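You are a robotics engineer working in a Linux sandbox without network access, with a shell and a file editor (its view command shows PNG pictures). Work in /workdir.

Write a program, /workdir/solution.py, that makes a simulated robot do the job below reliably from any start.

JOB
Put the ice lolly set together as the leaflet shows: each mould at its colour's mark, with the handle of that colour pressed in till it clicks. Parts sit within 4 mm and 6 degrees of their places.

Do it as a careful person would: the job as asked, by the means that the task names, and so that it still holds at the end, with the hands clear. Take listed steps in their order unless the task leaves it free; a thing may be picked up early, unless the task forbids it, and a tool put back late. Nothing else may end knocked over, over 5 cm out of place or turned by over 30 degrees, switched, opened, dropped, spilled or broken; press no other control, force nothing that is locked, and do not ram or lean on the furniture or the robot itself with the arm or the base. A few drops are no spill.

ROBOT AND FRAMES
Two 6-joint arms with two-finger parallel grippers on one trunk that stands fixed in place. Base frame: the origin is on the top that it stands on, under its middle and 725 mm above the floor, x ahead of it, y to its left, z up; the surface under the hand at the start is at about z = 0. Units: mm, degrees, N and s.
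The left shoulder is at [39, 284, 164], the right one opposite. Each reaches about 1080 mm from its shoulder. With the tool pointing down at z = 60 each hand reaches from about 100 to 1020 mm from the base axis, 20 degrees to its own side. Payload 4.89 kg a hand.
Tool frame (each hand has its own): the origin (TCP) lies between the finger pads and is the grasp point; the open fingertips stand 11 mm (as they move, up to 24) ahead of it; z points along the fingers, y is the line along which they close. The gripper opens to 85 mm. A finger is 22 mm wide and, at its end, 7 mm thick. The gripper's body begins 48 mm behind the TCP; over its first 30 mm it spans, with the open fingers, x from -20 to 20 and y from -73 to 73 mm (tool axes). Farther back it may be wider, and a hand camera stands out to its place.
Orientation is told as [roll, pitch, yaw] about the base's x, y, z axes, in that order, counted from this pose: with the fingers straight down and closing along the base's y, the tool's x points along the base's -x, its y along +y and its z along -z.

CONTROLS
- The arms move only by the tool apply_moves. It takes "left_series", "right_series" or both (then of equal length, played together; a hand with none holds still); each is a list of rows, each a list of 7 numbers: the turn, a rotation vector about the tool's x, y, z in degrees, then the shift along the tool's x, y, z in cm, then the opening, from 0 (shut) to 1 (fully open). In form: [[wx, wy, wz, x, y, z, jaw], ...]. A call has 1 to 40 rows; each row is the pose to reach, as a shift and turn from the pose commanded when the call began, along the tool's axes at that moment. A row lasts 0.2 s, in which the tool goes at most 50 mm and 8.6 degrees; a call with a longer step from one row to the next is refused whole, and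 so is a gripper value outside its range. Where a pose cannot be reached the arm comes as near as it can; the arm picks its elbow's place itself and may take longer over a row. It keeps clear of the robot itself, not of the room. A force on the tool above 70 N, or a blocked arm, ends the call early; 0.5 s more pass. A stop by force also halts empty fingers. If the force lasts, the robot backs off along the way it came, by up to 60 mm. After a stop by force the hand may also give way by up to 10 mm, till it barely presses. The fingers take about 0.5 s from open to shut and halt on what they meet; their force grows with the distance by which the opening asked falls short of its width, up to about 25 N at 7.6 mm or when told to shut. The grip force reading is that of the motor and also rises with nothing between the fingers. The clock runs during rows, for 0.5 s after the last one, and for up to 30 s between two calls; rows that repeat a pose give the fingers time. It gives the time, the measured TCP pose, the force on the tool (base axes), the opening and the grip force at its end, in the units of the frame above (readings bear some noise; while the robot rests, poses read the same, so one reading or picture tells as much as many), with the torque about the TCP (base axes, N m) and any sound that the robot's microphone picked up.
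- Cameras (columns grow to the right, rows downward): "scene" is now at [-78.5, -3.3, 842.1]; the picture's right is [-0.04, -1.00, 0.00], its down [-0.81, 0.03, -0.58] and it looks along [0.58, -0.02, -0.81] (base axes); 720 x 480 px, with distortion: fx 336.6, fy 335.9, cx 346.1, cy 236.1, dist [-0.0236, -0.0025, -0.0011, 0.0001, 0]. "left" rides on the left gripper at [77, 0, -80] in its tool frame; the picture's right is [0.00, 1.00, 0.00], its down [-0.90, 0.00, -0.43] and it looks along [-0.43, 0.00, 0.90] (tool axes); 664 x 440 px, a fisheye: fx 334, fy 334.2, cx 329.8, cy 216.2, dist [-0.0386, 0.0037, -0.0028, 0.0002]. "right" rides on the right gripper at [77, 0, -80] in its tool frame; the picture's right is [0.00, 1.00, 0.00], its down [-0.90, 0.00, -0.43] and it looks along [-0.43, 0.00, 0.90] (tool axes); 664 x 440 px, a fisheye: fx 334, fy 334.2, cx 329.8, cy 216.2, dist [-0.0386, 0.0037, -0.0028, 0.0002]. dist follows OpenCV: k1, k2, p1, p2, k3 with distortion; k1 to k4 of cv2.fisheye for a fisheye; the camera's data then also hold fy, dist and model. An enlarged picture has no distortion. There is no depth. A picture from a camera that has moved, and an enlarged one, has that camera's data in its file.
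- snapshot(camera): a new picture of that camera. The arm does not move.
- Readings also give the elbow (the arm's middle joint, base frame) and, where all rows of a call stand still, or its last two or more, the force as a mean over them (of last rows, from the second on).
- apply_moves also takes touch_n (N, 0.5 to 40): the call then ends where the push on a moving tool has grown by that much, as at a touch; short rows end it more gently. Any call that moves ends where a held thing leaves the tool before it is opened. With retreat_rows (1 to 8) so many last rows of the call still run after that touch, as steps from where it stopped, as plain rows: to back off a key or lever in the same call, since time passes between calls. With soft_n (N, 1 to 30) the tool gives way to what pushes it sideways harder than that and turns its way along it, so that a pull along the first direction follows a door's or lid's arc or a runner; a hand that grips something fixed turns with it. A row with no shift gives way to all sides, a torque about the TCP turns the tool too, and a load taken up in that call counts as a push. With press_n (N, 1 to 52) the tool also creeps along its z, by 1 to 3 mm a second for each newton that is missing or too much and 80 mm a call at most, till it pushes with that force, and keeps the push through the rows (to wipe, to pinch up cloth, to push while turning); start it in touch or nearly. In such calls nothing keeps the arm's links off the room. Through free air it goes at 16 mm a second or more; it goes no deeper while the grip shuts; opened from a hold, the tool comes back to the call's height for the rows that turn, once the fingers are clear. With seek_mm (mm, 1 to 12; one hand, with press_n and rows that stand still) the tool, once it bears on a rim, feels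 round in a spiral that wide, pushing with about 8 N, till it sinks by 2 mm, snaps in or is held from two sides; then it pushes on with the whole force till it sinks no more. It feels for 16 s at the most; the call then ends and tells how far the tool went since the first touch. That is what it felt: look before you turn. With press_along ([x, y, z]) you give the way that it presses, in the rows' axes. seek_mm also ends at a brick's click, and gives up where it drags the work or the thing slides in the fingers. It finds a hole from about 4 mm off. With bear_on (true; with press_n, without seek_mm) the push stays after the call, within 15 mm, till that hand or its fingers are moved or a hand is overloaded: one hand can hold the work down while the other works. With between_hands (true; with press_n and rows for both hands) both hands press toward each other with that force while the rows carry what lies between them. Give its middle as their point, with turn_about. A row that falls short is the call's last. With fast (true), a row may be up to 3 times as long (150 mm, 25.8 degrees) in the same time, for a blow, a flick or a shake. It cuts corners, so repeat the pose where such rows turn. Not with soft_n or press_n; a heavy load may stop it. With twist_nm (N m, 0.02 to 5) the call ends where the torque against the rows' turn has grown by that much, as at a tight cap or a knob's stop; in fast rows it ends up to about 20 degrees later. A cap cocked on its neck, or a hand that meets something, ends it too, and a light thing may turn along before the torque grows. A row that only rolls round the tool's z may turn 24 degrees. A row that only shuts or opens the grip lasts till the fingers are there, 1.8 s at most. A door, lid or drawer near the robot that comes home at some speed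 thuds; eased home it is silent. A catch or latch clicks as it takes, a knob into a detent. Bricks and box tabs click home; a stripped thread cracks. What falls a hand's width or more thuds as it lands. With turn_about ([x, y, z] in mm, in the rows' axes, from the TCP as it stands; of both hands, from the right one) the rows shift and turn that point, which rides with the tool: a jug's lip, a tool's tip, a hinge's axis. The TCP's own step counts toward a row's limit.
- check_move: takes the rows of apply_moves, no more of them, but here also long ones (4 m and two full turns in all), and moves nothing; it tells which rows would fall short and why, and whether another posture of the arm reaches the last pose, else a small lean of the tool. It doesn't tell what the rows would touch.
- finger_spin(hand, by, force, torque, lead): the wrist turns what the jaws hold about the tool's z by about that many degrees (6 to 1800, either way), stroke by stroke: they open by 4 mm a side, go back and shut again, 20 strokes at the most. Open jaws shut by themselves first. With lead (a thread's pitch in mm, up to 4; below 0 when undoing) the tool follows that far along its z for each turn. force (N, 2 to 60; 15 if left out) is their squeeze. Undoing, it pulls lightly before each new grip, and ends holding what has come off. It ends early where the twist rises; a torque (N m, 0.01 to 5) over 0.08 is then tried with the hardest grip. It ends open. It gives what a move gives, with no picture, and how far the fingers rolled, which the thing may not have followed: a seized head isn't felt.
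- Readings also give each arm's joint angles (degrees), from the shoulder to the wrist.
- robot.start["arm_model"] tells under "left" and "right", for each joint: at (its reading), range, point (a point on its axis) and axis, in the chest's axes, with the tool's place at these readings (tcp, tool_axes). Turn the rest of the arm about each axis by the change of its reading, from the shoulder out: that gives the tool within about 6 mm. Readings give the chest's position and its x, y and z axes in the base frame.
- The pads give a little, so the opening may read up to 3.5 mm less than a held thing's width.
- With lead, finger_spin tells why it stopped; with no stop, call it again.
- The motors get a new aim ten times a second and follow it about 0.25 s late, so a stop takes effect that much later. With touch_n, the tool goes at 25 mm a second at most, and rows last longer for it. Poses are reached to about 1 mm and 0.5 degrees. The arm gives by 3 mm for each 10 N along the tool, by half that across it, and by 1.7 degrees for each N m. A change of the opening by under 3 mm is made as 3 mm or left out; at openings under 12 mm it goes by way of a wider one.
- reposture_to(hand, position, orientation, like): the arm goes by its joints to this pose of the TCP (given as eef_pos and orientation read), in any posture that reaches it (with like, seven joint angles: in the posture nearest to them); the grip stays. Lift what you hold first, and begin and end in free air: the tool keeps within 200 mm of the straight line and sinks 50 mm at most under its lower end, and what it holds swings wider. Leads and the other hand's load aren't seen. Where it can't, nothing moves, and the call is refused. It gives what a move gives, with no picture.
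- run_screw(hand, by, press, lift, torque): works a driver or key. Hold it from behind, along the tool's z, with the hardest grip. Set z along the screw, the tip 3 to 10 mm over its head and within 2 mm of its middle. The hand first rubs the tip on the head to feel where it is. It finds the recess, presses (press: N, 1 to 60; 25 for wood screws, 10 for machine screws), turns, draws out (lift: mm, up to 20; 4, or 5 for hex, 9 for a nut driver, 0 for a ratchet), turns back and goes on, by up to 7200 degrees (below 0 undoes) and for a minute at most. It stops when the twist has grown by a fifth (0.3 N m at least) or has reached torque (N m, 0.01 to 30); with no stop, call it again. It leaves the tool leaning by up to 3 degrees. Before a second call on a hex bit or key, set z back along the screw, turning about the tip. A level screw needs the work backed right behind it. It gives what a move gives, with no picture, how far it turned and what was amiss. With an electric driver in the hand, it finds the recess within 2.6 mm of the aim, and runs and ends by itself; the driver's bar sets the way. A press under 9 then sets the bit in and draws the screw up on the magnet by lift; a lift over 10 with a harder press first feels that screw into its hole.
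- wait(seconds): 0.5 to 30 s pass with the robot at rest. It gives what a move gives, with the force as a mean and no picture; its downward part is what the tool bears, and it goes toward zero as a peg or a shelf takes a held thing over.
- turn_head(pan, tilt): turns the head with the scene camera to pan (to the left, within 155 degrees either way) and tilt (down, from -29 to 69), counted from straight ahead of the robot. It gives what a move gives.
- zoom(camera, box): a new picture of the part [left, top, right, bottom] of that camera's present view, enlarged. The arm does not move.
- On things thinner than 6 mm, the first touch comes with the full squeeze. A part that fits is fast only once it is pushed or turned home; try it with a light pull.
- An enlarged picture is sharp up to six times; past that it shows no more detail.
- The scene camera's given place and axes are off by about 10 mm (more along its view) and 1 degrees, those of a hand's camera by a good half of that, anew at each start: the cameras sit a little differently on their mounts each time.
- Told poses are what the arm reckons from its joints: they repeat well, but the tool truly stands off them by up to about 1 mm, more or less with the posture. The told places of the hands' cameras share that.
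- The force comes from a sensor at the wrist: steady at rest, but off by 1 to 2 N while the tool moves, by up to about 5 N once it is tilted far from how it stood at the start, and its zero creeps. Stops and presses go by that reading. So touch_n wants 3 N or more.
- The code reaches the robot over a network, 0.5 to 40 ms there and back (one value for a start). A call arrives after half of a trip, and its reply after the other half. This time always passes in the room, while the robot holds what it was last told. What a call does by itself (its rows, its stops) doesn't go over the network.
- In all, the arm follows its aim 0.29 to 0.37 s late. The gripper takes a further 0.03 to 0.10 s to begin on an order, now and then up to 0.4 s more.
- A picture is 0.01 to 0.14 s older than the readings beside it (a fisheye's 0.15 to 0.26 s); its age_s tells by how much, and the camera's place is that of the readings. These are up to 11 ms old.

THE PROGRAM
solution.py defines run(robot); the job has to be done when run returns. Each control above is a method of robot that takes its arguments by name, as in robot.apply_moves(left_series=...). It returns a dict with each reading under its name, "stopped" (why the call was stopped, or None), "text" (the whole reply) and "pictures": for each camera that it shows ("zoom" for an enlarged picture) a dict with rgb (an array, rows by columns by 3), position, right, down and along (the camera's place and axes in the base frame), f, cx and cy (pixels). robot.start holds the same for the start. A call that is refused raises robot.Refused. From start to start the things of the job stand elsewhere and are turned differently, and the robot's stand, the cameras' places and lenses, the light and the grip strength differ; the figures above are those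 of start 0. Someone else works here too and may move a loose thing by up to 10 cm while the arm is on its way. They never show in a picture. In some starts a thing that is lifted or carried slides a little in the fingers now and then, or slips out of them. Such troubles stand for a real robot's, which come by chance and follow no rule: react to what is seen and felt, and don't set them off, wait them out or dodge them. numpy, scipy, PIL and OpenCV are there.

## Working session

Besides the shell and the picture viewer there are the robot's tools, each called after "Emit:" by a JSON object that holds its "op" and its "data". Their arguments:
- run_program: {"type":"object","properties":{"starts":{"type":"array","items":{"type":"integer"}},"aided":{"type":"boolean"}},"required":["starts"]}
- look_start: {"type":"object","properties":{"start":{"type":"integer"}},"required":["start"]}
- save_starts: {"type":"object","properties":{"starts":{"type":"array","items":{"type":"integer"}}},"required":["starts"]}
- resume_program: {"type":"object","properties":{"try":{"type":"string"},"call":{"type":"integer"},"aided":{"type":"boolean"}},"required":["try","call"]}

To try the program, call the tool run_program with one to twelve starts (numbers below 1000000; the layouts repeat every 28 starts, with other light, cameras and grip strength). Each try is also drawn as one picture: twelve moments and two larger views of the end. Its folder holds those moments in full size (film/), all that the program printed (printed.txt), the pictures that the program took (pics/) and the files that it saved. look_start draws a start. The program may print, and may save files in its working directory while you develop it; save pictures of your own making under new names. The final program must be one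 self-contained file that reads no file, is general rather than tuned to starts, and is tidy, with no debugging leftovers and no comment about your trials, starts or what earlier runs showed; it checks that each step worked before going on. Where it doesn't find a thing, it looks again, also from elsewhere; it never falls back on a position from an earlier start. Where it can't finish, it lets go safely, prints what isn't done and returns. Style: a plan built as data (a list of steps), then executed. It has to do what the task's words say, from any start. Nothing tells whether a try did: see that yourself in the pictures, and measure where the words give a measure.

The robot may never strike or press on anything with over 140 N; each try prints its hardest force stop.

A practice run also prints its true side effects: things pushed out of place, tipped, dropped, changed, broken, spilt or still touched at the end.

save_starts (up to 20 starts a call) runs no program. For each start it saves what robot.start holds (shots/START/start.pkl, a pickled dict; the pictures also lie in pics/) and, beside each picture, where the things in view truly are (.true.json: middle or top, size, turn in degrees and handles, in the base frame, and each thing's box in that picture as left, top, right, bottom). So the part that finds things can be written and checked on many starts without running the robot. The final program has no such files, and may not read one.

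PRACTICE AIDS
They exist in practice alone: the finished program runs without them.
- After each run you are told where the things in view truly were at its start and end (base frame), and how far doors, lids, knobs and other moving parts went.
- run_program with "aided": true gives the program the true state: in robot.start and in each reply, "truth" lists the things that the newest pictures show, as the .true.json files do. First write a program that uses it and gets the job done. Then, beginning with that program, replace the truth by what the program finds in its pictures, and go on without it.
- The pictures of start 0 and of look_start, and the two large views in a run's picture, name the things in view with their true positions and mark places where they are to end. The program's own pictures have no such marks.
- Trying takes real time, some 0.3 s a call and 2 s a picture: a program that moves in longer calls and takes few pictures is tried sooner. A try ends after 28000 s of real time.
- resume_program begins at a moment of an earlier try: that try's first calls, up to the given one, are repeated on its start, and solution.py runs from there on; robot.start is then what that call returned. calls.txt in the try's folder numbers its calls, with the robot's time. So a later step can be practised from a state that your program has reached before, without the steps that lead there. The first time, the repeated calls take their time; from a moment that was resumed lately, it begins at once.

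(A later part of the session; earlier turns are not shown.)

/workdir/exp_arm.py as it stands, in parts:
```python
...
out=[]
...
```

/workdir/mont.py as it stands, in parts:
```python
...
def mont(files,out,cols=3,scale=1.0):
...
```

```bash
cd /workdir && ls -la && ls src runs && cat src/10_head.py && cat src/20_kin.py
```

```text
total 7764
drwxr-xr-x  7 agent agent    4096 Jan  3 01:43 .
drwxr-xr-x 22 root  root     4096 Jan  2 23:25 ..
-rw-r--r--  1 agent agent    1691 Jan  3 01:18 base.py
-rw-r--r--  1 agent agent     184 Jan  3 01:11 cal0.npy
-rw-r--r--  1 agent agent    1706 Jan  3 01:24 door.py
-rw-r--r--  1 agent agent    2222 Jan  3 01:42 exp_arm.py
-rw-r--r--  1 agent agent    2998 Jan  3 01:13 kin.py
-rw-r--r--  1 agent agent     796 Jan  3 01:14 kin2.py
-rw-r--r--  1 agent agent 2097467 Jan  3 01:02 leaf.png
-rw-r--r--  1 agent agent 2062237 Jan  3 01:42 m.png
-rw-r--r--  1 agent agent 3692432 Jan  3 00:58 m2.png
-rw-r--r--  1 agent agent    3468 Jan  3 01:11 meas.py
-rw-r--r--  1 agent agent    1194 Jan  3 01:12 meas2.py
-rw-r--r--  1 agent agent    1494 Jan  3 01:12 meas3.py
-rw-r--r--  1 agent agent     582 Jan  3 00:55 mont.py
drwxr-xr-x  2 agent agent    4096 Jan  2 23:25 pics
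drwxr-xr-x 11 agent agent    4096 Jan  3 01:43 runs
drwxr-xr-x 53 agent agent    4096 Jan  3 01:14 shots
-rwxr-xr-x  1 agent agent      93 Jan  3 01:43 show.sh
-rw-r--r--  1 agent agent   12176 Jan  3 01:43 solution.py
drwxr-xr-x  2 agent agent    4096 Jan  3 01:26 src
drwxr-xr-x  3 agent agent    4096 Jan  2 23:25 start0
-rw-r--r--  1 agent agent    1187 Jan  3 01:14 tr.py
runs:
003_start0
004_start0
005_start0
008_start14
009_start1
009_start14
009_start6
010_start14
011_start14

src:
10_head.py
20_kin.py
"""Puts the ice lolly set together: frame on the stand, moulds at their marks, handles clicked in."""
import re
from dataclasses import dataclass

import cv2
import numpy as np
from scipy.optimize import least_squares
from scipy.spatial.transform import Rotation

X, Y, Z = np.eye(3)
COLOURS = ("red", "orange", "yellow", "green", "blue", "purple")

# Sizes of the set in mm; heights count from the table.
BOARD_TOP = 12.0
STAND_FLOOR, STAND_RIM, POST_TOP, PIN_TOP = 22.0, 30.0, 52.0, 66.0
HALF_LENGTH, STAND_HALF_WIDTH, FRAME_HALF_WIDTH, FRAME_THICKNESS = 180.0, 36.0, 25.0, 8.0
HOLE_RADIUS, PIN_HOLE_RADIUS, PIN_OFFSET = 18.5, 5.75, 168.0
SLOTS = 52.0 * (np.arange(6) - 2.5)
SHEET_HALF_WIDTH, SHEET_HEIGHT, SHEET_FOOT, SHEET_LEAN = 210.0, 303.0, 96.5, np.radians(30)


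class Trouble(Exception):
    """A step did not come out as it should; it may be tried again."""


def unit(v):
    return v / np.maximum(np.linalg.norm(v, axis=-1, keepdims=True), 1e-9)


def dot(a, b):
    return np.sum(a * b, axis=-1)


def turn(rotvec_degrees):
    return Rotation.from_rotvec(rotvec_degrees, degrees=True).as_matrix()


def heading(degrees):
    a = np.radians(degrees)
    return np.stack([np.cos(a), np.sin(a), 0 * a], -1)


def angle(a, b):
    return np.degrees(np.arccos(np.clip(dot(unit(a), unit(b)), -1, 1)))


def upright_to(axis):
    """The shortest turn that takes Z to the axis."""
    pivot = np.cross(Z, axis)
    return turn((unit(pivot) if np.linalg.norm(pivot) > 1e-6 else X) * angle(Z, axis))


@dataclass
class Pose:
    """A place and its axes (as columns), or a whole array of them."""
    p: np.ndarray
    R: np.ndarray

    def __mul__(self, other):
        return Pose(self.p + (self.R @ other.p[..., None])[..., 0], self.R @ other.R)

    def __getitem__(self, index):
        return Pose(self.p[index], self.R[index])

    def __len__(self):
        return len(self.p)

    @property
    def z(self):
        return self.R[..., 2]

    def inverse(self):
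        back = np.swapaxes(self.R, -1, -2)
        return Pose(-(back @ self.p[..., None])[..., 0], back)

    def points(self, local):
        return np.asarray(local, float) @ np.swapaxes(self.R, -1, -2) + self.p[..., None, :]

    def at(self, *local):
        return self.p + self.R @ np.array(local, float)

    def shifted(self, by):
        p = self.p + by
        return Pose(p, np.broadcast_to(self.R, p.shape + (3,)))

    def nudged(self, step):
        return Pose(self.p + step[:3], turn(step[3:6]) @ self.R)


def stack(poses):
    return Pose(np.concatenate([q.p.reshape(-1, 3) for q in poses]),
                np.concatenate([q.R.reshape(-1, 3, 3) for q in poses]))


def level(x, y, z, yaw):
    return Pose(np.array([x, y, z], float), turn(Z * yaw))


def yaw_of(pose):
    return np.degrees(np.arctan2(pose.R[1, 0], pose.R[0, 0]))


def tool_pose(p, along, closing):
    """The tool at p with its fingers along one direction, closing along another."""
    p, z, y = np.broadcast_arrays(p, unit(along), closing)
    y = unit(y - dot(y, z)[..., None] * z)
    return Pose(np.array(p, float), np.stack([np.cross(y, z), y, z], -1))
# ---------------------------------------------------------------- the arm's shape

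UPPER_ARM, FOREARM, WRIST_SIDE, WRIST_LINK, HAND_LENGTH = 425.0, 392.0, 134.0, 100.0, 242.0
JOINT_RANGE = np.array([[-100, 140], [-80, 100], [14, 156], [-55, 260], [30, 150], [-168, 168]])


def fingertip(opening):
    """How far the fingertips stand ahead of the TCP."""
    return 24.0 - 13.0 * ((opening - 10.0) / 75.0) ** 2


def hand_balls(opening):
    """Balls (x, y, z, radius) in the tool frame that cover the gripper and its camera."""
    half, tip = opening / 2, fingertip(opening)
    balls = [(0, 0, z, 41) for z in (-95, -125, -155, -185)]
    balls += [(82, 0, -92, 25), (55, 0, -105, 14), (-45, 0, -92, 24), (-45, 0, -112, 24)]
    for s in (-1, 1):
        for x in (-6.5, 6.5):
            balls += [(x, s * (half + 3.5), tip - 4.5, 5)]
            balls += [(x * 0.7, s * (half + 7), tip - back, 7.5) for back in (13, 23, 33)]
        balls += [(0, s * (half + 19), tip - 48, 16), (0, s * (half / 2 + 35), -50, 19),
                  (0, s * (half / 3 + 45), -72, 20), (0, s * 20, -66, 24)]
    return np.array(balls, float)


class Linkage:
    """One arm in its working posture: shoulder inward, elbow up."""

    def __init__(self, base):
        self.base = np.array(base, float)
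        self.side = np.sign(self.base[1])

    def wrist_axes(self, p, z):
        reach = p - HAND_LENGTH * z - self.base
        radius = np.hypot(reach[..., 0], reach[..., 1])
        swing = np.degrees(np.arctan2(reach[..., 1], reach[..., 0])
                           + self.side * np.arcsin(WRIST_SIDE / np.maximum(radius, WRIST_SIDE)))
        link = unit(np.cross(z, heading(swing + 90)))
        return swing, radius, link, np.cross(link, z)

    def roll(self, pose):
        _, _, link, across = self.wrist_axes(pose.p, pose.z)
        return np.degrees(np.arctan2(-dot(pose.R[..., 0], across), -dot(pose.R[..., 0], link)))

    def rolled(self, p, z, roll):
        _, _, link, across = self.wrist_axes(p, z)
        a = np.radians(roll)[..., None]
        return tool_pose(p, z, np.cos(a) * across - np.sin(a) * link)

    def line(self, a, b, step=12.0, twist=4.0):
        """Poses from a to b: a straight line that keeps the wrist within its stops."""
        rolls = self.roll(a), self.roll(b)

        def blend(t):
            p, z = (u + t[:, None] * (v - u) for u, v in ((a.p, b.p), (a.z, b.z)))
            return self.rolled(p, unit(z), rolls[0] + t * (rolls[1] - rolls[0]))

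        t = np.linspace(0, 1, 41)
        R = blend(t).R
        turns = np.degrees(Rotation.from_matrix(np.swapaxes(R[:-1], 1, 2) @ R[1:]).magnitude())
        effort = np.r_[0, np.cumsum(np.maximum(turns / twist, np.linalg.norm(b.p - a.p) / 40 / step) + 1e-6)]
        return blend(np.interp(np.linspace(0, effort[-1], int(np.ceil(effort[-1])) + 1)[1:], effort, t))

    def solve(self, pose):
        """Joint angles, the room left to their limits, and the links as (end, end, radius)."""
        swing, radius, link, _ = self.wrist_axes(pose.p, pose.z)
        out, inward = heading(swing), heading(swing - 90 * self.side)
        centre = pose.p - HAND_LENGTH * pose.z
        wrist = centre - WRIST_LINK * link
        far, high = dot(wrist - self.base, out), wrist[..., 2] - self.base[2]
        bend = np.arccos(np.clip((far ** 2 + high ** 2 - UPPER_ARM ** 2 - FOREARM ** 2)
                                 / (2 * UPPER_ARM * FOREARM), -1, 1))
        lean = np.arctan2(far, high) - np.arctan2(FOREARM * np.sin(bend), UPPER_ARM + FOREARM * np.cos(bend))
        elbow = self.base + UPPER_ARM * (np.sin(lean)[..., None] * out + np.cos(lean)[..., None] * Z)
        pitch = lean + bend + np.arctan2(link[..., 2], dot(link, out))
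        joints = np.stack([-self.side * swing, *np.degrees([lean, bend, pitch]),
                           angle(pose.z, inward), self.roll(pose)], -1)
        slack = np.minimum(joints - JOINT_RANGE[:, 0], JOINT_RANGE[:, 1] - joints).min(-1)
        shoulder = self.base + 140 * inward
        links = [(shoulder, elbow + 140 * inward, 57), (shoulder - 80 * inward, shoulder + 8 * inward, 68),
                 (elbow + 148 * inward, elbow + 15 * inward, 66), (elbow + 7 * inward, wrist - 127 * inward, 44),
                 (wrist - 135 * inward, wrist, 48), (wrist - 20 * link, centre, 46),
                 (centre - 20 * pose.z, centre + 40 * pose.z, 45)]
        return joints, np.minimum(slack, (radius - WRIST_SIDE - 25) / 2), links

    def tool_at(self, joints):
        """The tool's pose at these joint angles, with the last but one at a right angle."""
        swing, lean, bend, pitch, _, roll = joints
        out, inward = heading(-self.side * swing), heading(-self.side * (swing + 90))

        def leaning(degrees):
            return np.sin(np.radians(degrees)) * out + np.cos(np.radians(degrees)) * Z

        link, z = leaning(90 + lean + bend - pitch), leaning(180 + lean + bend - pitch)
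        p = (self.base + UPPER_ARM * leaning(lean) + FOREARM * leaning(lean + bend)
             + WRIST_SIDE * inward + WRIST_LINK * link + HAND_LENGTH * z)
        return tool_pose(p, z, turn(-z * roll) @ np.cross(link, z))
```

```bash
cd /workdir && cat exp_arm.py && cat tr.py && cat meas.py && cat mont.py show.sh
```

```text
import pickle
DOWN=np.diag([-1.,1.,-1.])
def ori(r,p,y): return Rotation.from_euler('xyz',[r,p,y],degrees=True).as_matrix()@DOWN
class Arm:
    def __init__(s,robot,side):
        s.robot=robot; s.side=side; s.take(robot.start); s.jaw=min(1,s.width/85) if robot.start[side+'_grip_force']<5 else 0; s.k=Linkage([60,420 if side=='left' else -420,164])
    def take(s,r):
        s.r=r; s.pose=Pose(np.array(r[s.side+'_eef_pos']),ori(*r[s.side+'_orientation'])); s.p=s.pose.p; s.force=np.array(r[s.side+'_force']); s.width=r[s.side+'_width']
    def go(s,p=None,R=None,jaw=None,step=40,hold=1,**kw):
        t=Pose(s.pose.p if p is None else np.array(p,float), s.pose.R if R is None else R)
        if jaw is not None: s.jaw=jaw/85
        d=s.pose.inverse()*s.k.line(s.pose,t,step,7.5)
        rows=np.c_[Rotation.from_matrix(d.R).as_rotvec(degrees=True),d.p/10,[s.jaw]*len(d)].round(4).tolist(); rows+=[rows[-1]]*hold
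        if not kw:
            c=s.robot.check_move(**{s.side+'_series':rows}) if R is not None else None
            if c and not hasattr(s,'once'): s.once=c['text']
            elif c and c['text'][-15:]!=s.once[-15:]: print(c['text'])
        r=s.robot.apply_moves(**{s.side+'_series':rows},**kw); s.take(r)
        print(s.side[0],np.round(t.p,1),'->',s.p,r[s.side+'_orientation'],'F',s.force,'T',r[s.side+'_wrist_torque'],'w',s.width,r[s.side+'_grip_force'],'t',r['time_s'],[l[:150] for l in r['text'].split('\n') if not l.startswith(('left_','right_','time_s','chest','head','right joints','left joints'))])
        if (r['stopped'] and not kw) or 'leant' in r['text']: raise RuntimeError(r['stopped'])
        return r
out=[]
def z(a,box=None,show=()):
    side=a if isinstance(a,str) else a.side
    r=ROBOT.zoom(camera=side,box=box) if box else ROBOT.snapshot(camera=side)
    out.append(dict(pic=list(r['pictures'].values())[0],side=side,truth=r.get('truth'),box=box))
    pickle.dump(out,open('out.pkl','wb'))
    for t in r['truth']:
        if any(s in t['name'] for s in show): print('   ',t['name'],t['centre'],t['yaw'],t['tilt'])
def run(robot):
    global ROBOT,L,R
    ROBOT=robot; L=Arm(robot,'left'); R=Arm(robot,'right')
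    try: main()
    except RuntimeError as e: print('ABORT',e)
import json,pickle,numpy as np,glob
def truth(s):
    T={}
    for c in ('scene','left','right'):
        try:
            for t in json.load(open(f'/workdir/shots/{s}/pics/000_{c}.true.json'))['things']: T[t['name']]=t
        except FileNotFoundError: pass
    return T
if __name__=='__main__':
  for s in range(28):
    T=truth(s); d=pickle.load(open(f'shots/{s}/start.pkl','rb'))
    b=T['lolly board']; a=np.radians(b['yaw']-90); R=np.array([[np.cos(a),np.sin(a)],[-np.sin(a),np.cos(a)]])
    print(s,'board',b['centre'],b['yaw'],'L',d['left_eef_pos'],d['left_orientation'],'R',d['right_eef_pos'],d['right_orientation'])
    o=''
    for n,t in T.items():
        if 'board' in n: continue
        p=R@(np.array(t['centre'][:2])-b['centre'][:2])
        if 'handle' in n and s>1: continue
        o+=f" {n.replace('lolly ','').replace(' mould','')}({p[0]:.0f},{p[1]:.0f},{t['centre'][2]:.0f}"+(f" y{t['yaw']-b['yaw']:.0f}" if ('mould' not in n or t['tilt']) else '')+(f" T{t['tilt']}" if t['tilt'] else '')+")"
    print('   ',o)
def layout(k):
    import os
    T={}
    for s in range(k%28,300,28):
        if os.path.isdir(f'/workdir/shots/{s}'): T.update(truth(s))
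    return T
import numpy as np, cv2, pickle
from scipy.spatial.transform import Rotation as Rot
from scipy.optimize import least_squares
from scipy.ndimage import map_coordinates
class View:
    def __init__(s,p):
        s.rgb=p['rgb']; s.R0=np.array([p['right'],p['down'],p['along']]).T; s.C0=np.array(p['position'],float); s.f0=p['f']; s.c=np.array([p['cx'],p['cy']]); s.fix(np.zeros(7))
    def fix(s,e): s.R=s.R0@Rot.from_rotvec(e[3:6],degrees=True).as_matrix(); s.C=s.C0+s.R0@e[:3]; s.f=s.f0*(1+e[6]/100); return s
    def proj(s,P):
        q=(P-s.C)@s.R; return s.c+s.f*q[...,:2]/np.maximum(q[...,2:],1e-3)
    def plane(s,o,u,v,w,h,res):
        a,b=np.meshgrid(np.arange(-w/2,w/2,res),np.arange(-h/2,h/2,res)); P=np.array(o)+a[...,None]*np.array(u)+b[...,None]*np.array(v)
        m=s.proj(P).astype(np.float32); return cv2.remap(s.rgb,m[...,0],m[...,1],cv2.INTER_CUBIC)[...,::-1].copy()
    def ray(s,px): return s.R@np.append((np.array(px)-s.c)/s.f,1)
def frame_pts(g):
    pitch,r,e,r2,L,W=g; P=[];N=[]
    t=np.linspace(0,2*np.pi,36,endpoint=False); c=np.c_[np.cos(t),np.sin(t)]
    for k in range(6): P.append(c*r+[0,(k-2.5)*pitch]); N.append(-c)
    for s in(-1,1):
        P.append(c[::3]*r2+[0,s*e]); N.append(-c[::3])
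        y=np.linspace(-172,172,60); P.append(np.c_[0*y+s*W,y]); N.append(np.tile([s,0],(60,1)))
        x=np.linspace(-20,20,12); P.append(np.c_[x,0*x+s*L]); N.append(np.tile([0,s],(12,1)))
    return np.vstack(P),np.vstack(N)
if __name__=='__main__':
    np.set_printoptions(precision=2,suppress=True,linewidth=200)
    D=pickle.load(open('runs/004_start0/out.pkl','rb'))
    for i,d in enumerate(D): print(i,d['side'],d['box'],d['pic']['f'],d['pic']['cx'],d['pic']['cy'],d['pic']['rgb'].shape)
    V=[View(D[i]['pic']) for i in (1,3,4,5,6,7,8)]
    x=np.r_[np.zeros(7),390,10,0,0,50,18.5,166,5.5,180,25,0]
    def world(x,P,z):
        a=np.radians(x[9]); R=np.array([[np.cos(a),-np.sin(a)],[np.sin(a),np.cos(a)]]); return np.c_[P@R.T+x[7:9],z+x[10]]
    for reach in (14,10,6,4,3,3):
        obs=[]
        for v in V:
            v.fix(x[:7]); P,N=frame_pts(x[11:17]); z=np.where(((v.C[:2]-x[7:9]-P)*N).sum(1)>0,26,34.)
            a=v.proj(world(x,P,z)); T=v.proj(world(x,P+.1*np.c_[-N[:,1],N[:,0]],z))-a; n=np.c_[T[:,1],-T[:,0]]; n/=np.linalg.norm(n,axis=1)[:,None]
            n*=np.sign(((v.proj(world(x,P+.1*N,z))-a)*n).sum(1))[:,None]
            s=np.arange(-reach-2,reach+2.01,.25); q=a[:,None]+s[None,:,None]*n[:,None]
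            im=cv2.GaussianBlur(v.rgb.astype(np.float32),(0,0),.7); 
            pr=np.stack([map_coordinates(im[...,c],[q[...,1],q[...,0]],order=1,cval=np.nan) for c in range(3)],-1)
            g=pr[:,:-16,0]*0+pr[:,5:-11,0]-pr[:,11:-5,0]; o=pr[:,16:]; i=pr[:,:-16]
            teal=(o[...,1]-o[...,0])/(o[...,1]+o[...,0]+10)>.1
            g2=np.nan_to_num(g); k=(g2*teal).argmax(1); ar=np.arange(len(k)); ok=(g2[ar,k]>15)&teal[ar,k]&(k>0)&(k<g.shape[1]-1); k=np.clip(k,1,g.shape[1]-2)
            ok&=(g2[ar,k]>=g2[ar,k-1])&(g2[ar,k]>=g2[ar,k+1])
            d=s[8:-8][k]; obs.append((ok,z,a+d[:,None]*n,n))
        def res(x,pri=True):
            P,N=frame_pts(x[11:17]); r=[(((v.fix(x[:7]).proj(world(x,P,z))-m)*n).sum(1)+x[17])[ok] for v,(ok,z,m,n) in zip(V,obs)]
            return np.concatenate(r+[x[:7]*.01]) if pri else r
        x=least_squares(res,x,loss='cauchy',f_scale=reach/8).x
        print(reach,x,[f"{len(r)}:{np.median(abs(r)):.2f}" for r in res(x,False)])
    np.save('cal0.npy',x[:7])
import sys,cv2,numpy as np
def mont(files,out,cols=3,scale=1.0):
    ims=[cv2.imread(f) if isinstance(f,str) else f for f in files]
    h=max(i.shape[0] for i in ims);w=max(i.shape[1] for i in ims)
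    rows=(len(ims)+cols-1)//cols
    M=np.zeros((rows*h,cols*w,3),np.uint8)
    for k,i in enumerate(ims):
        M[k//cols*h:k//cols*h+i.shape[0],k%cols*w:k%cols*w+i.shape[1]]=i
    if scale!=1: M=cv2.resize(M,None,fx=scale,fy=scale,interpolation=cv2.INTER_AREA)
    cv2.imwrite(out,M)
if __name__=='__main__':
    mont(sys.argv[4:],sys.argv[1],int(sys.argv[2]),float(sys.argv[3]))
#!/bin/bash
d=$(ls -dt /workdir/runs/* | head -1); echo $d; cut -c1-${1:-220} $d/printed.txt
```

```bash
cd /workdir && python tr.py | cut -c1-420; python mont.py m.png 2 1 start0/pics/000_scene.png shots/1/pics/000_scene.png shots/14/pics/000_scene.png shots/6/pics/000_scene.png
```

```text
0 board [500.0, -50.0, 33.0] 90.0 L [518.7, 214.6, 274.3] [0.0, -0.1, -0.1] R [486.5, -279.8, 278.8] [0.0, 0.0, 0.0]
     frame(-110,60,30 y0) red(14,-318,48) orange(-133,-333,48) yellow(-35,-160,48) green(-110,-160,48) blue(-110,-230,48) purple(14,-252,48) red handle(-50,235,64 y0) orange handle(110,300,64 y0) yellow handle(30,300,64 y0) green handle(110,235,64 y0) blue handle(-50,300,64 y0) purple handle(30,235,64 y0) stand(50,15,39 y0) leaflet(-317,16,133 y3)
1 board [389.0, -35.0, 33.0] 135.0 L [522.9, 202.5, 288.5] [0.0, 0.0, 0.0] R [435.0, -191.4, 316.3] [0.0, 0.0, -0.1]
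     frame(-110,59,30 y0) red(8,-402,17 y-271 T90) orange(-74,-358,36) yellow(-35,-160,48) green(-110,-160,48) blue(-110,-231,48) purple(-35,-231,48) red handle(-51,235,64 y0) orange handle(110,300,64 y0) yellow handle(30,300,64 y0) green handle(110,235,64 y0) blue handle(-51,300,64 y0) purple handle(30,235,64 y0) stand(50,15,39 y0) leaflet(-303,8,133 y-1)
2 board [500.0, -50.0, 33.0] 90.0 L [583.1, 294.3, 298.6] [0.1, 0.0, 0.0] R [627.6, -295.8, 345.4] [0.0, 0.0, -0.1]
     frame(-110,60,30 y0) red(-14,-390,36) orange(-101,-371,36) yellow(-35,-160,48) green(-110,-160,48) blue(-110,-230,48) purple(-35,-230,48) stand(50,15,39 y0)
3 board [500.0, -50.0, 33.0] 90.0 L [513.9, 224.8, 319.7] [0.0, 0.0, 0.0] R [600.6, -247.1, 351.8] [0.0, 0.0, 0.0]
     frame(-110,60,30 y0) red(-85,-366,36) orange(-110,-300,48) yellow(-19,-119,48) green(-110,-160,48) blue(-110,-230,48) purple(2,-255,48) stand(50,15,39 y0)
4 board [500.0, -50.0, 33.0] 90.0 L [529.1, 188.5, 272.3] [0.0, -0.1, 0.1] R [530.7, -182.8, 331.7] [0.0, 0.0, 0.0]
     frame(-110,60,30 y0) red(-35,-300,48) orange(-78,-364,36) yellow(-35,-160,48) green(-110,-160,48) blue(-110,-230,48) purple(4,-233,48) stand(50,15,39 y0) leaflet(-299,2,133 y10)
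5 board [389.0, -35.0, 33.0] 135.0 L [529.4, 185.6, 275.7] [0.0, 0.0, 0.0] R [334.3, -197.3, 251.3] [0.1, 0.2, -0.1]
     frame(-110,59,30 y0) red(8,-363,36) orange(-127,-390,36) yellow(-35,-160,48) green(-110,-160,48) blue(-110,-231,48) purple(6,-248,48) leaflet(-297,-72,133 y-7) stand(50,15,39 y0)
6 board [500.0, -200.0, 33.0] 90.0 L [561.0, 6.6, 324.5] [0.0, 0.0, 0.0] R [219.2, -595.2, 401.5] [0.0, 0.0, 0.0]
     frame(-110,60,30 y0) red(4,-295,48) orange(-128,-336,48) yellow(-35,-160,48) green(-110,-160,48) blue(-110,-230,48) purple(-35,-230,48) stand(50,15,39 y0) leaflet(-303,85,133 y-2)
7 board [389.0, -35.0, 33.0] 135.0 L [626.9, 240.7, 253.9] [0.0, 0.1, 0.1] R [524.0, -200.9, 289.2] [0.0, 0.0, 0.0]
     frame(-110,59,30 y0) red(11,-370,36) orange(-137,-383,36) yellow(-35,-160,48) green(-110,-160,48) blue(-72,-246,48) purple(8,-225,48) stand(50,15,39 y0) leaflet(-312,-127,133 y-9)
8 board [500.0, -50.0, 33.0] 90.0 L [607.1, 254.8, 325.1] [0.0, 0.0, 0.0] R [520.1, -210.1, 358.3] [0.0, 0.0, 0.0]
     frame(-110,60,30 y0) red(-28,-408,18 y-95 T90) orange(-85,-331,48) yellow(-35,-160,48) green(-110,-160,48) blue(-110,-230,48) purple(-35,-230,48) stand(50,15,39 y0) leaflet(-290,-59,133 y2)
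9 board [500.0, -100.0, 33.0] 90.0 L [581.8, 196.5, 285.3] [-0.1, -0.1, 0.0] R [398.5, -257.9, 337.1] [0.0, 0.0, 0.0]
     frame(-110,60,30 y0) red(26,-386,18 y-85 T90) orange(-110,-300,48) yellow(-21,-119,48) green(-110,-160,48) blue(-110,-230,48) purple(10,-215,48) stand(50,15,39 y0) leaflet(-332,64,133 y-4)
10 board [500.0, -150.0, 33.0] 90.0 L [558.0, 58.3, 279.0] [-0.1, -0.2, -0.1] R [560.8, -422.3, 302.7] [0.0, 0.0, 0.0]
     frame(-110,60,30 y0) red(13,-335,48) orange(-70,-391,36) yellow(-35,-160,48) green(-110,-160,48) blue(-110,-230,48) purple(-35,-230,48) stand(50,15,39 y0) leaflet(-271,9,133 y-1)
11 board [500.0, -50.0, 33.0] 90.0 L [611.7, 306.4, 300.6] [0.0, 0.0, 0.0] R [579.4, -219.3, 308.0] [0.0, 0.0, 0.0]
     frame(-110,60,30 y0) red(11,-327,48) orange(-111,-399,36) yellow(-35,-160,48) green(-110,-160,48) blue(-110,-230,48) purple(-35,-230,48) stand(50,15,39 y0) leaflet(-277,-58,133 y-4)
12 board [500.0, -50.0, 33.0] 90.0 L [531.0, 182.5, 348.5] [0.0, 0.0, 0.0] R [639.6, -327.2, 269.7] [0.0, 0.1, 0.0]
     frame(-110,60,30 y0) red(-87,-378,36) orange(-110,-300,48) yellow(-35,-160,48) green(-110,-160,48) blue(-110,-230,48) purple(-16,-264,48) stand(50,15,39 y0)
13 board [460.0, -106.0, 33.0] 135.0 L [554.6, 85.9, 307.1] [0.0, 0.0, 0.0] R [476.2, -296.5, 347.1] [0.0, 0.0, 0.0]
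     frame(-110,61,30 y0) red(-11,-363,36) orange(-134,-376,36) yellow(-35,-160,48) green(-110,-160,48) blue(-110,-229,48) purple(-35,-230,48) leaflet(-293,-117,133 y2) stand(49,16,39 y0)
14 board [500.0, -50.0, 33.0] 90.0 L [561.0, 258.3, 265.5] [0.0, 0.0, 0.0] R [520.3, -209.5, 271.5] [0.0, 0.0, 0.0]
     frame(-110,60,30 y0) red(-57,-391,17 y-90 T90) orange(-110,-300,48) yellow(-35,-160,48) green(-110,-160,48) blue(-110,-230,48) purple(-35,-230,48) stand(50,15,39 y0) leaflet(-332,-42,133 y0)
15 board [500.0, -50.0, 33.0] 90.0 L [530.7, 181.9, 326.1] [0.1, 0.0, 0.0] R [347.5, -174.4, 290.1] [0.0, -0.1, 0.0]
     frame(-110,60,30 y0) red(8,-412,18 y-265 T90) orange(-110,-300,48) yellow(-35,-160,48) green(-110,-160,48) blue(-110,-230,48) purple(-35,-230,48) leaflet(-318,-78,133 y1) stand(50,15,39 y0)
16 board [500.0, -100.0, 33.0] 90.0 L [526.3, 194.2, 307.5] [0.0, 0.0, 0.0] R [478.7, -292.0, 336.2] [0.0, -0.1, 0.1]
     frame(-110,60,30 y0) red(-73,-362,36) orange(-110,-300,48) yellow(-35,-160,48) green(-110,-160,48) blue(-110,-230,48) purple(-35,-230,48) stand(50,15,39 y0)
17 board [389.0, -35.0, 33.0] 135.0 L [556.6, 206.1, 256.7] [0.0, 0.0, 0.0] R [497.0, -260.0, 307.5] [0.0, 0.0, 0.0]
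     frame(-110,59,30 y0) red(0,-376,36) orange(-118,-412,18 y-87 T90) yellow(-35,-160,48) green(-110,-160,48) blue(-110,-231,48) purple(-35,-231,48) stand(50,15,39 y0) leaflet(-286,-44,133 y-2)
18 board [389.0, -35.0, 33.0] 135.0 L [536.7, 161.4, 354.8] [0.2, 0.0, -0.1] R [507.3, -239.5, 263.7] [0.0, 0.0, 0.0]
     frame(-110,59,30 y0) red(4,-383,36) orange(-78,-360,36) yellow(-35,-160,48) green(-110,-160,48) blue(-73,-216,48) purple(5,-224,48) leaflet(-269,-59,133 y2) stand(50,15,39 y0)
19 board [389.0, -35.0, 33.0] 135.0 L [532.1, 178.7, 306.2] [0.0, 0.0, 0.0] R [408.3, -242.1, 287.2] [0.1, 0.0, 0.0]
     frame(-110,59,30 y0) red(-47,-380,36) orange(-120,-380,36) yellow(-46,-121,48) green(-110,-160,48) blue(-110,-231,48) purple(-35,-231,48) leaflet(-314,-16,133 y-8) stand(50,15,39 y0)
20 board [500.0, -50.0, 33.0] 90.0 L [581.1, 288.6, 323.1] [0.0, 0.0, 0.0] R [513.2, -227.0, 324.0] [-0.2, -0.2, -0.1]
     frame(-110,60,30 y0) red(-24,-337,48) orange(-139,-393,36) yellow(-35,-160,48) green(-110,-160,48) blue(-110,-230,48) purple(-35,-230,48) stand(50,15,39 y0) leaflet(-309,-90,133 y-1)
21 board [460.0, -106.0, 33.0] 135.0 L [555.7, 73.4, 314.0] [0.0, 0.1, 0.0] R [372.5, -294.1, 328.0] [0.0, 0.0, 0.0]
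     frame(-110,61,30 y0) red(0,-386,36) orange(-66,-367,36) yellow(-35,-160,48) green(-110,-160,48) blue(-110,-229,48) purple(14,-232,48) leaflet(-294,89,133 y-7) stand(49,16,39 y0)
22 board [500.0, -50.0, 33.0] 90.0 L [639.7, 258.1, 311.3] [0.0, 0.0, 0.0] R [627.1, -237.7, 321.2] [0.0, 0.0, 0.1]
     frame(-110,60,30 y0) red(-20,-379,36) orange(-54,-385,17 y-267 T90) yellow(-35,-160,48) green(-110,-160,48) blue(-110,-230,48) purple(-35,-230,48) stand(50,15,39 y0)
23 board [500.0, -150.0, 33.0] 90.0 L [541.9, 145.1, 351.8] [0.0, 0.0, 0.0] R [458.6, -323.1, 265.6] [0.0, 0.0, 0.0]
     frame(-110,60,30 y0) red(-54,-382,17 y-88 T90) orange(-127,-398,36) yellow(-35,-160,48) green(-110,-160,48) blue(-110,-230,48) purple(-35,-230,48) stand(50,15,39 y0) leaflet(-312,100,133 y4)
24 board [389.0, -35.0, 33.0] 135.0 L [515.3, 221.3, 331.7] [0.0, 0.0, 0.0] R [505.2, -242.7, 309.8] [0.0, 0.1, 0.1]
     frame(-110,59,30 y0) red(9,-313,48) orange(-105,-359,36) yellow(-35,-160,48) green(-110,-160,48) blue(-110,-231,48) purple(-35,-231,48) stand(50,15,39 y0) leaflet(-296,3,133 y-4)
25 board [500.0, -150.0, 33.0] 90.0 L [544.2, 140.2, 358.0] [0.1, -0.1, -0.1] R [382.3, -281.4, 301.9] [0.0, 0.0, 0.0]
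     frame(-110,60,30 y0) red(12,-339,48) orange(-76,-375,36) yellow(-35,-160,48) green(-110,-160,48) blue(-110,-230,48) purple(-35,-230,48) leaflet(-308,84,133 y-3) stand(50,15,39 y0)
26 board [500.0, -150.0, 33.0] 90.0 L [638.3, 138.7, 262.4] [0.0, 0.0, 0.1] R [296.2, -251.1, 259.2] [0.0, 0.1, 0.1]
     frame(-110,60,30 y0) red(-20,-363,36) orange(-147,-380,18 y-90 T90) yellow(-35,-160,48) green(-110,-160,48) blue(-110,-230,48) purple(-35,-230,48) leaflet(-302,32,133 y-9) stand(50,15,39 y0)Traceback (most recent call last):
  File "/workdir/tr.py", line 12, in <module>
    b=T['lolly board']; a=np.radians(b['yaw']-90); R=np.array([[np.cos(a),np.sin(a)],[-np.sin(a),np.cos(a)]])
      ~^^^^^^^^^^^^^^^
KeyError: 'lolly board'
```

View /workdir/m.png

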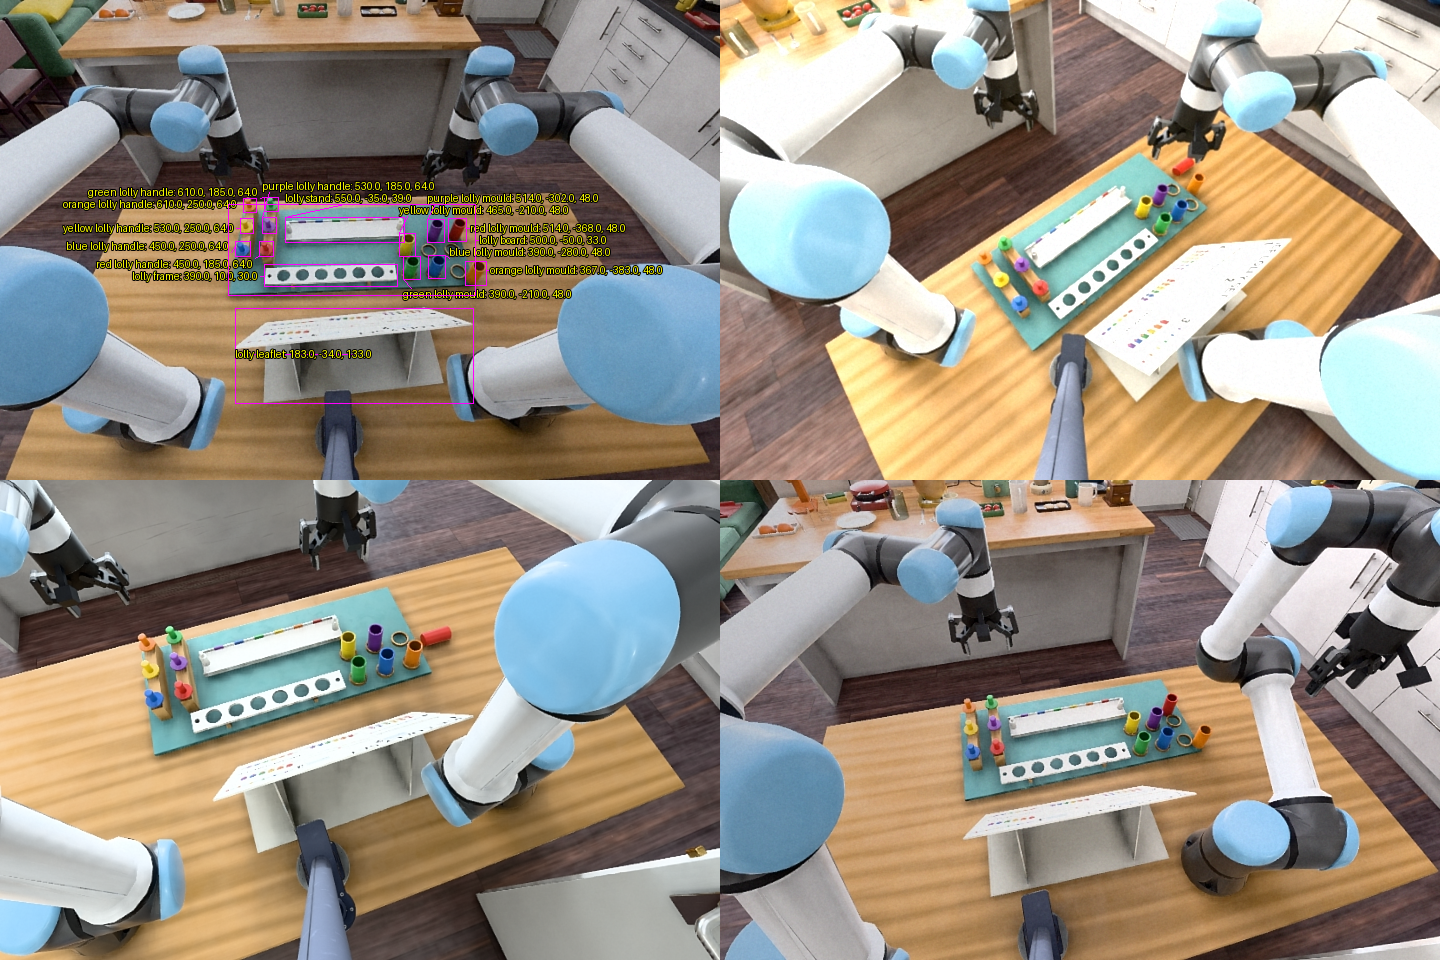

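```bash
cd /workdir && python - <<'E'
import pickle,json,numpy as np
d=pickle.load(open('shots/0/start.pkl','rb'))
print([k for k in d]); 
m=d['arm_model']['right']; print(json.dumps(m)[:1500])
print({k:(v if k!='rgb' else v.shape) for k,v in d['pictures']['left'].items()})
print({k:(v if k!='rgb' else v.shape) for k,v in d['pictures']['scene'].items()})
D=pickle.load(open('runs/011_start14/out.pkl','rb'))
print(len(D))
for t in D[-1]['truth']:
    if t['tilt']>3: print(t)
E
```

```text
['stopped', 'text', 'time_s', 'left_eef_pos', 'left_orientation', 'left_force', 'left_wrist_torque', 'left_width', 'left_grip_force', 'left_joint angles', 'left_elbow', 'right_eef_pos', 'right_orientation', 'right_force', 'right_wrist_torque', 'right_width', 'right_grip_force', 'right_joint angles', 'right_elbow', 'chest position', 'chest axes', 'head pan, tilt', 'pictures', 'arm_model']
{"at": [0.83, -7.87, 0.0, 107.29, 99.41, 89.99, 0.83], "range": [[-170.0, 170.0], [-95.0, 112.0], [0.0, 0.0], [2.0, 164.0], [-66.0, 273.0], [-170.0, 170.0], [-175.0, 175.0]], "point": [[60.0, -420.0, 0.0], [58.0, -282.0, 0.0], [58.0, -282.0, 0.0], [1.7, -413.8, 421.0], [388.4, -408.2, 356.9], [386.5, -281.2, 356.9], [486.5, -279.7, 256.9]], "axis": [[0.0, 0.0, 1.0], [-0.0146, 0.9999, 0.0], [0.0, 0.0, 0.0], [-0.0146, 0.9999, 0.0], [0.0146, -0.9999, 0.0], [-0.9999, -0.0146, 0.0001], [-0.0001, 0.0002, -1.0]], "slides": [false, false, false, false, false, false, false], "tcp": [486.5, -279.7, 114.8], "tool_axes": [[-1.0, -0.0001, 0.0001], [-0.0001, 1.0, 0.0002], [-0.0001, 0.0002, -1.0]]}
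{'position': array([441.2, 215. , 354.5]), 'right': array([9.0e-04, 1.0e+00, 1.4e-03]), 'down': array([ 0.9017, -0.0014,  0.4323]), 'along': array([ 4.323e-01,  9.000e-04, -9.017e-01]), 'f': 334.0, 'cx': 329.8, 'cy': 216.2, 'fy': 334.2, 'dist': array([-0.0386,  0.0037, -0.0028,  0.0002]), 'model': 'fisheye', 'age_s': 0.177, 'rgb': (440, 664, 3)}
{'position': array([-78.5,  -3.3, 842.1]), 'right': array([-0.0397, -0.9992,  0.    ]), 'down': array([-0.8119,  0.0323, -0.5828]), 'along': array([ 0.5824, -0.0232, -0.8126]), 'f': 336.6, 'cx': 346.1, 'cy': 236.1, 'fy': 335.9, 'dist': array([-0.0236, -0.0025, -0.0011,  0.0001,  0.    ]), 'model': 'radial', 'age_s': 0.029, 'rgb': (480, 720, 3)}
36
{'name': 'red lolly mould', 'centre': [443.0, -441.0, 17.0], 'size': [35.0, 35.0, 72.0], 'yaw': 0.0, 'tilt': 90, 'foot_top_z': [-5.0, 39.0]}
{'name': 'purple lolly mould', 'centre': [551.0, 81.0, 77.0], 'size': [35.0, 35.0, 72.0], 'yaw': 116.0, 'tilt': 56, 'foot_top_z': [39.0, 115.0]}
{'name': 'purple lolly handle', 'centre': [481.0, 151.0, 28.0], 'size': [39.0, 39.0, 84.0], 'yaw': -81.0, 'tilt': 73, 'foot_top_z': [-9.0, 66.0]}
```

```bash
cd /workdir && python - <<'E'
import pickle,json,numpy as np,cv2,glob,os
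from mont import mont
S=sorted(int(os.path.basename(p)) for p in glob.glob('shots/*'))
ims=[]
for s in S:
    im=cv2.imread(f'shots/{s}/pics/000_right.png'); T=json.load(open(f'shots/{s}/pics/000_right.true.json'))['things']
    if any(t['name']=='orange lolly mould' for t in T):
        cv2.putText(im,str(s),(5,40),0,1.4,(0,0,255),3); ims.append(im)
print(len(ims))
mont(ims[:16],'m.png',4,0.6)
E
```

```text
51
```

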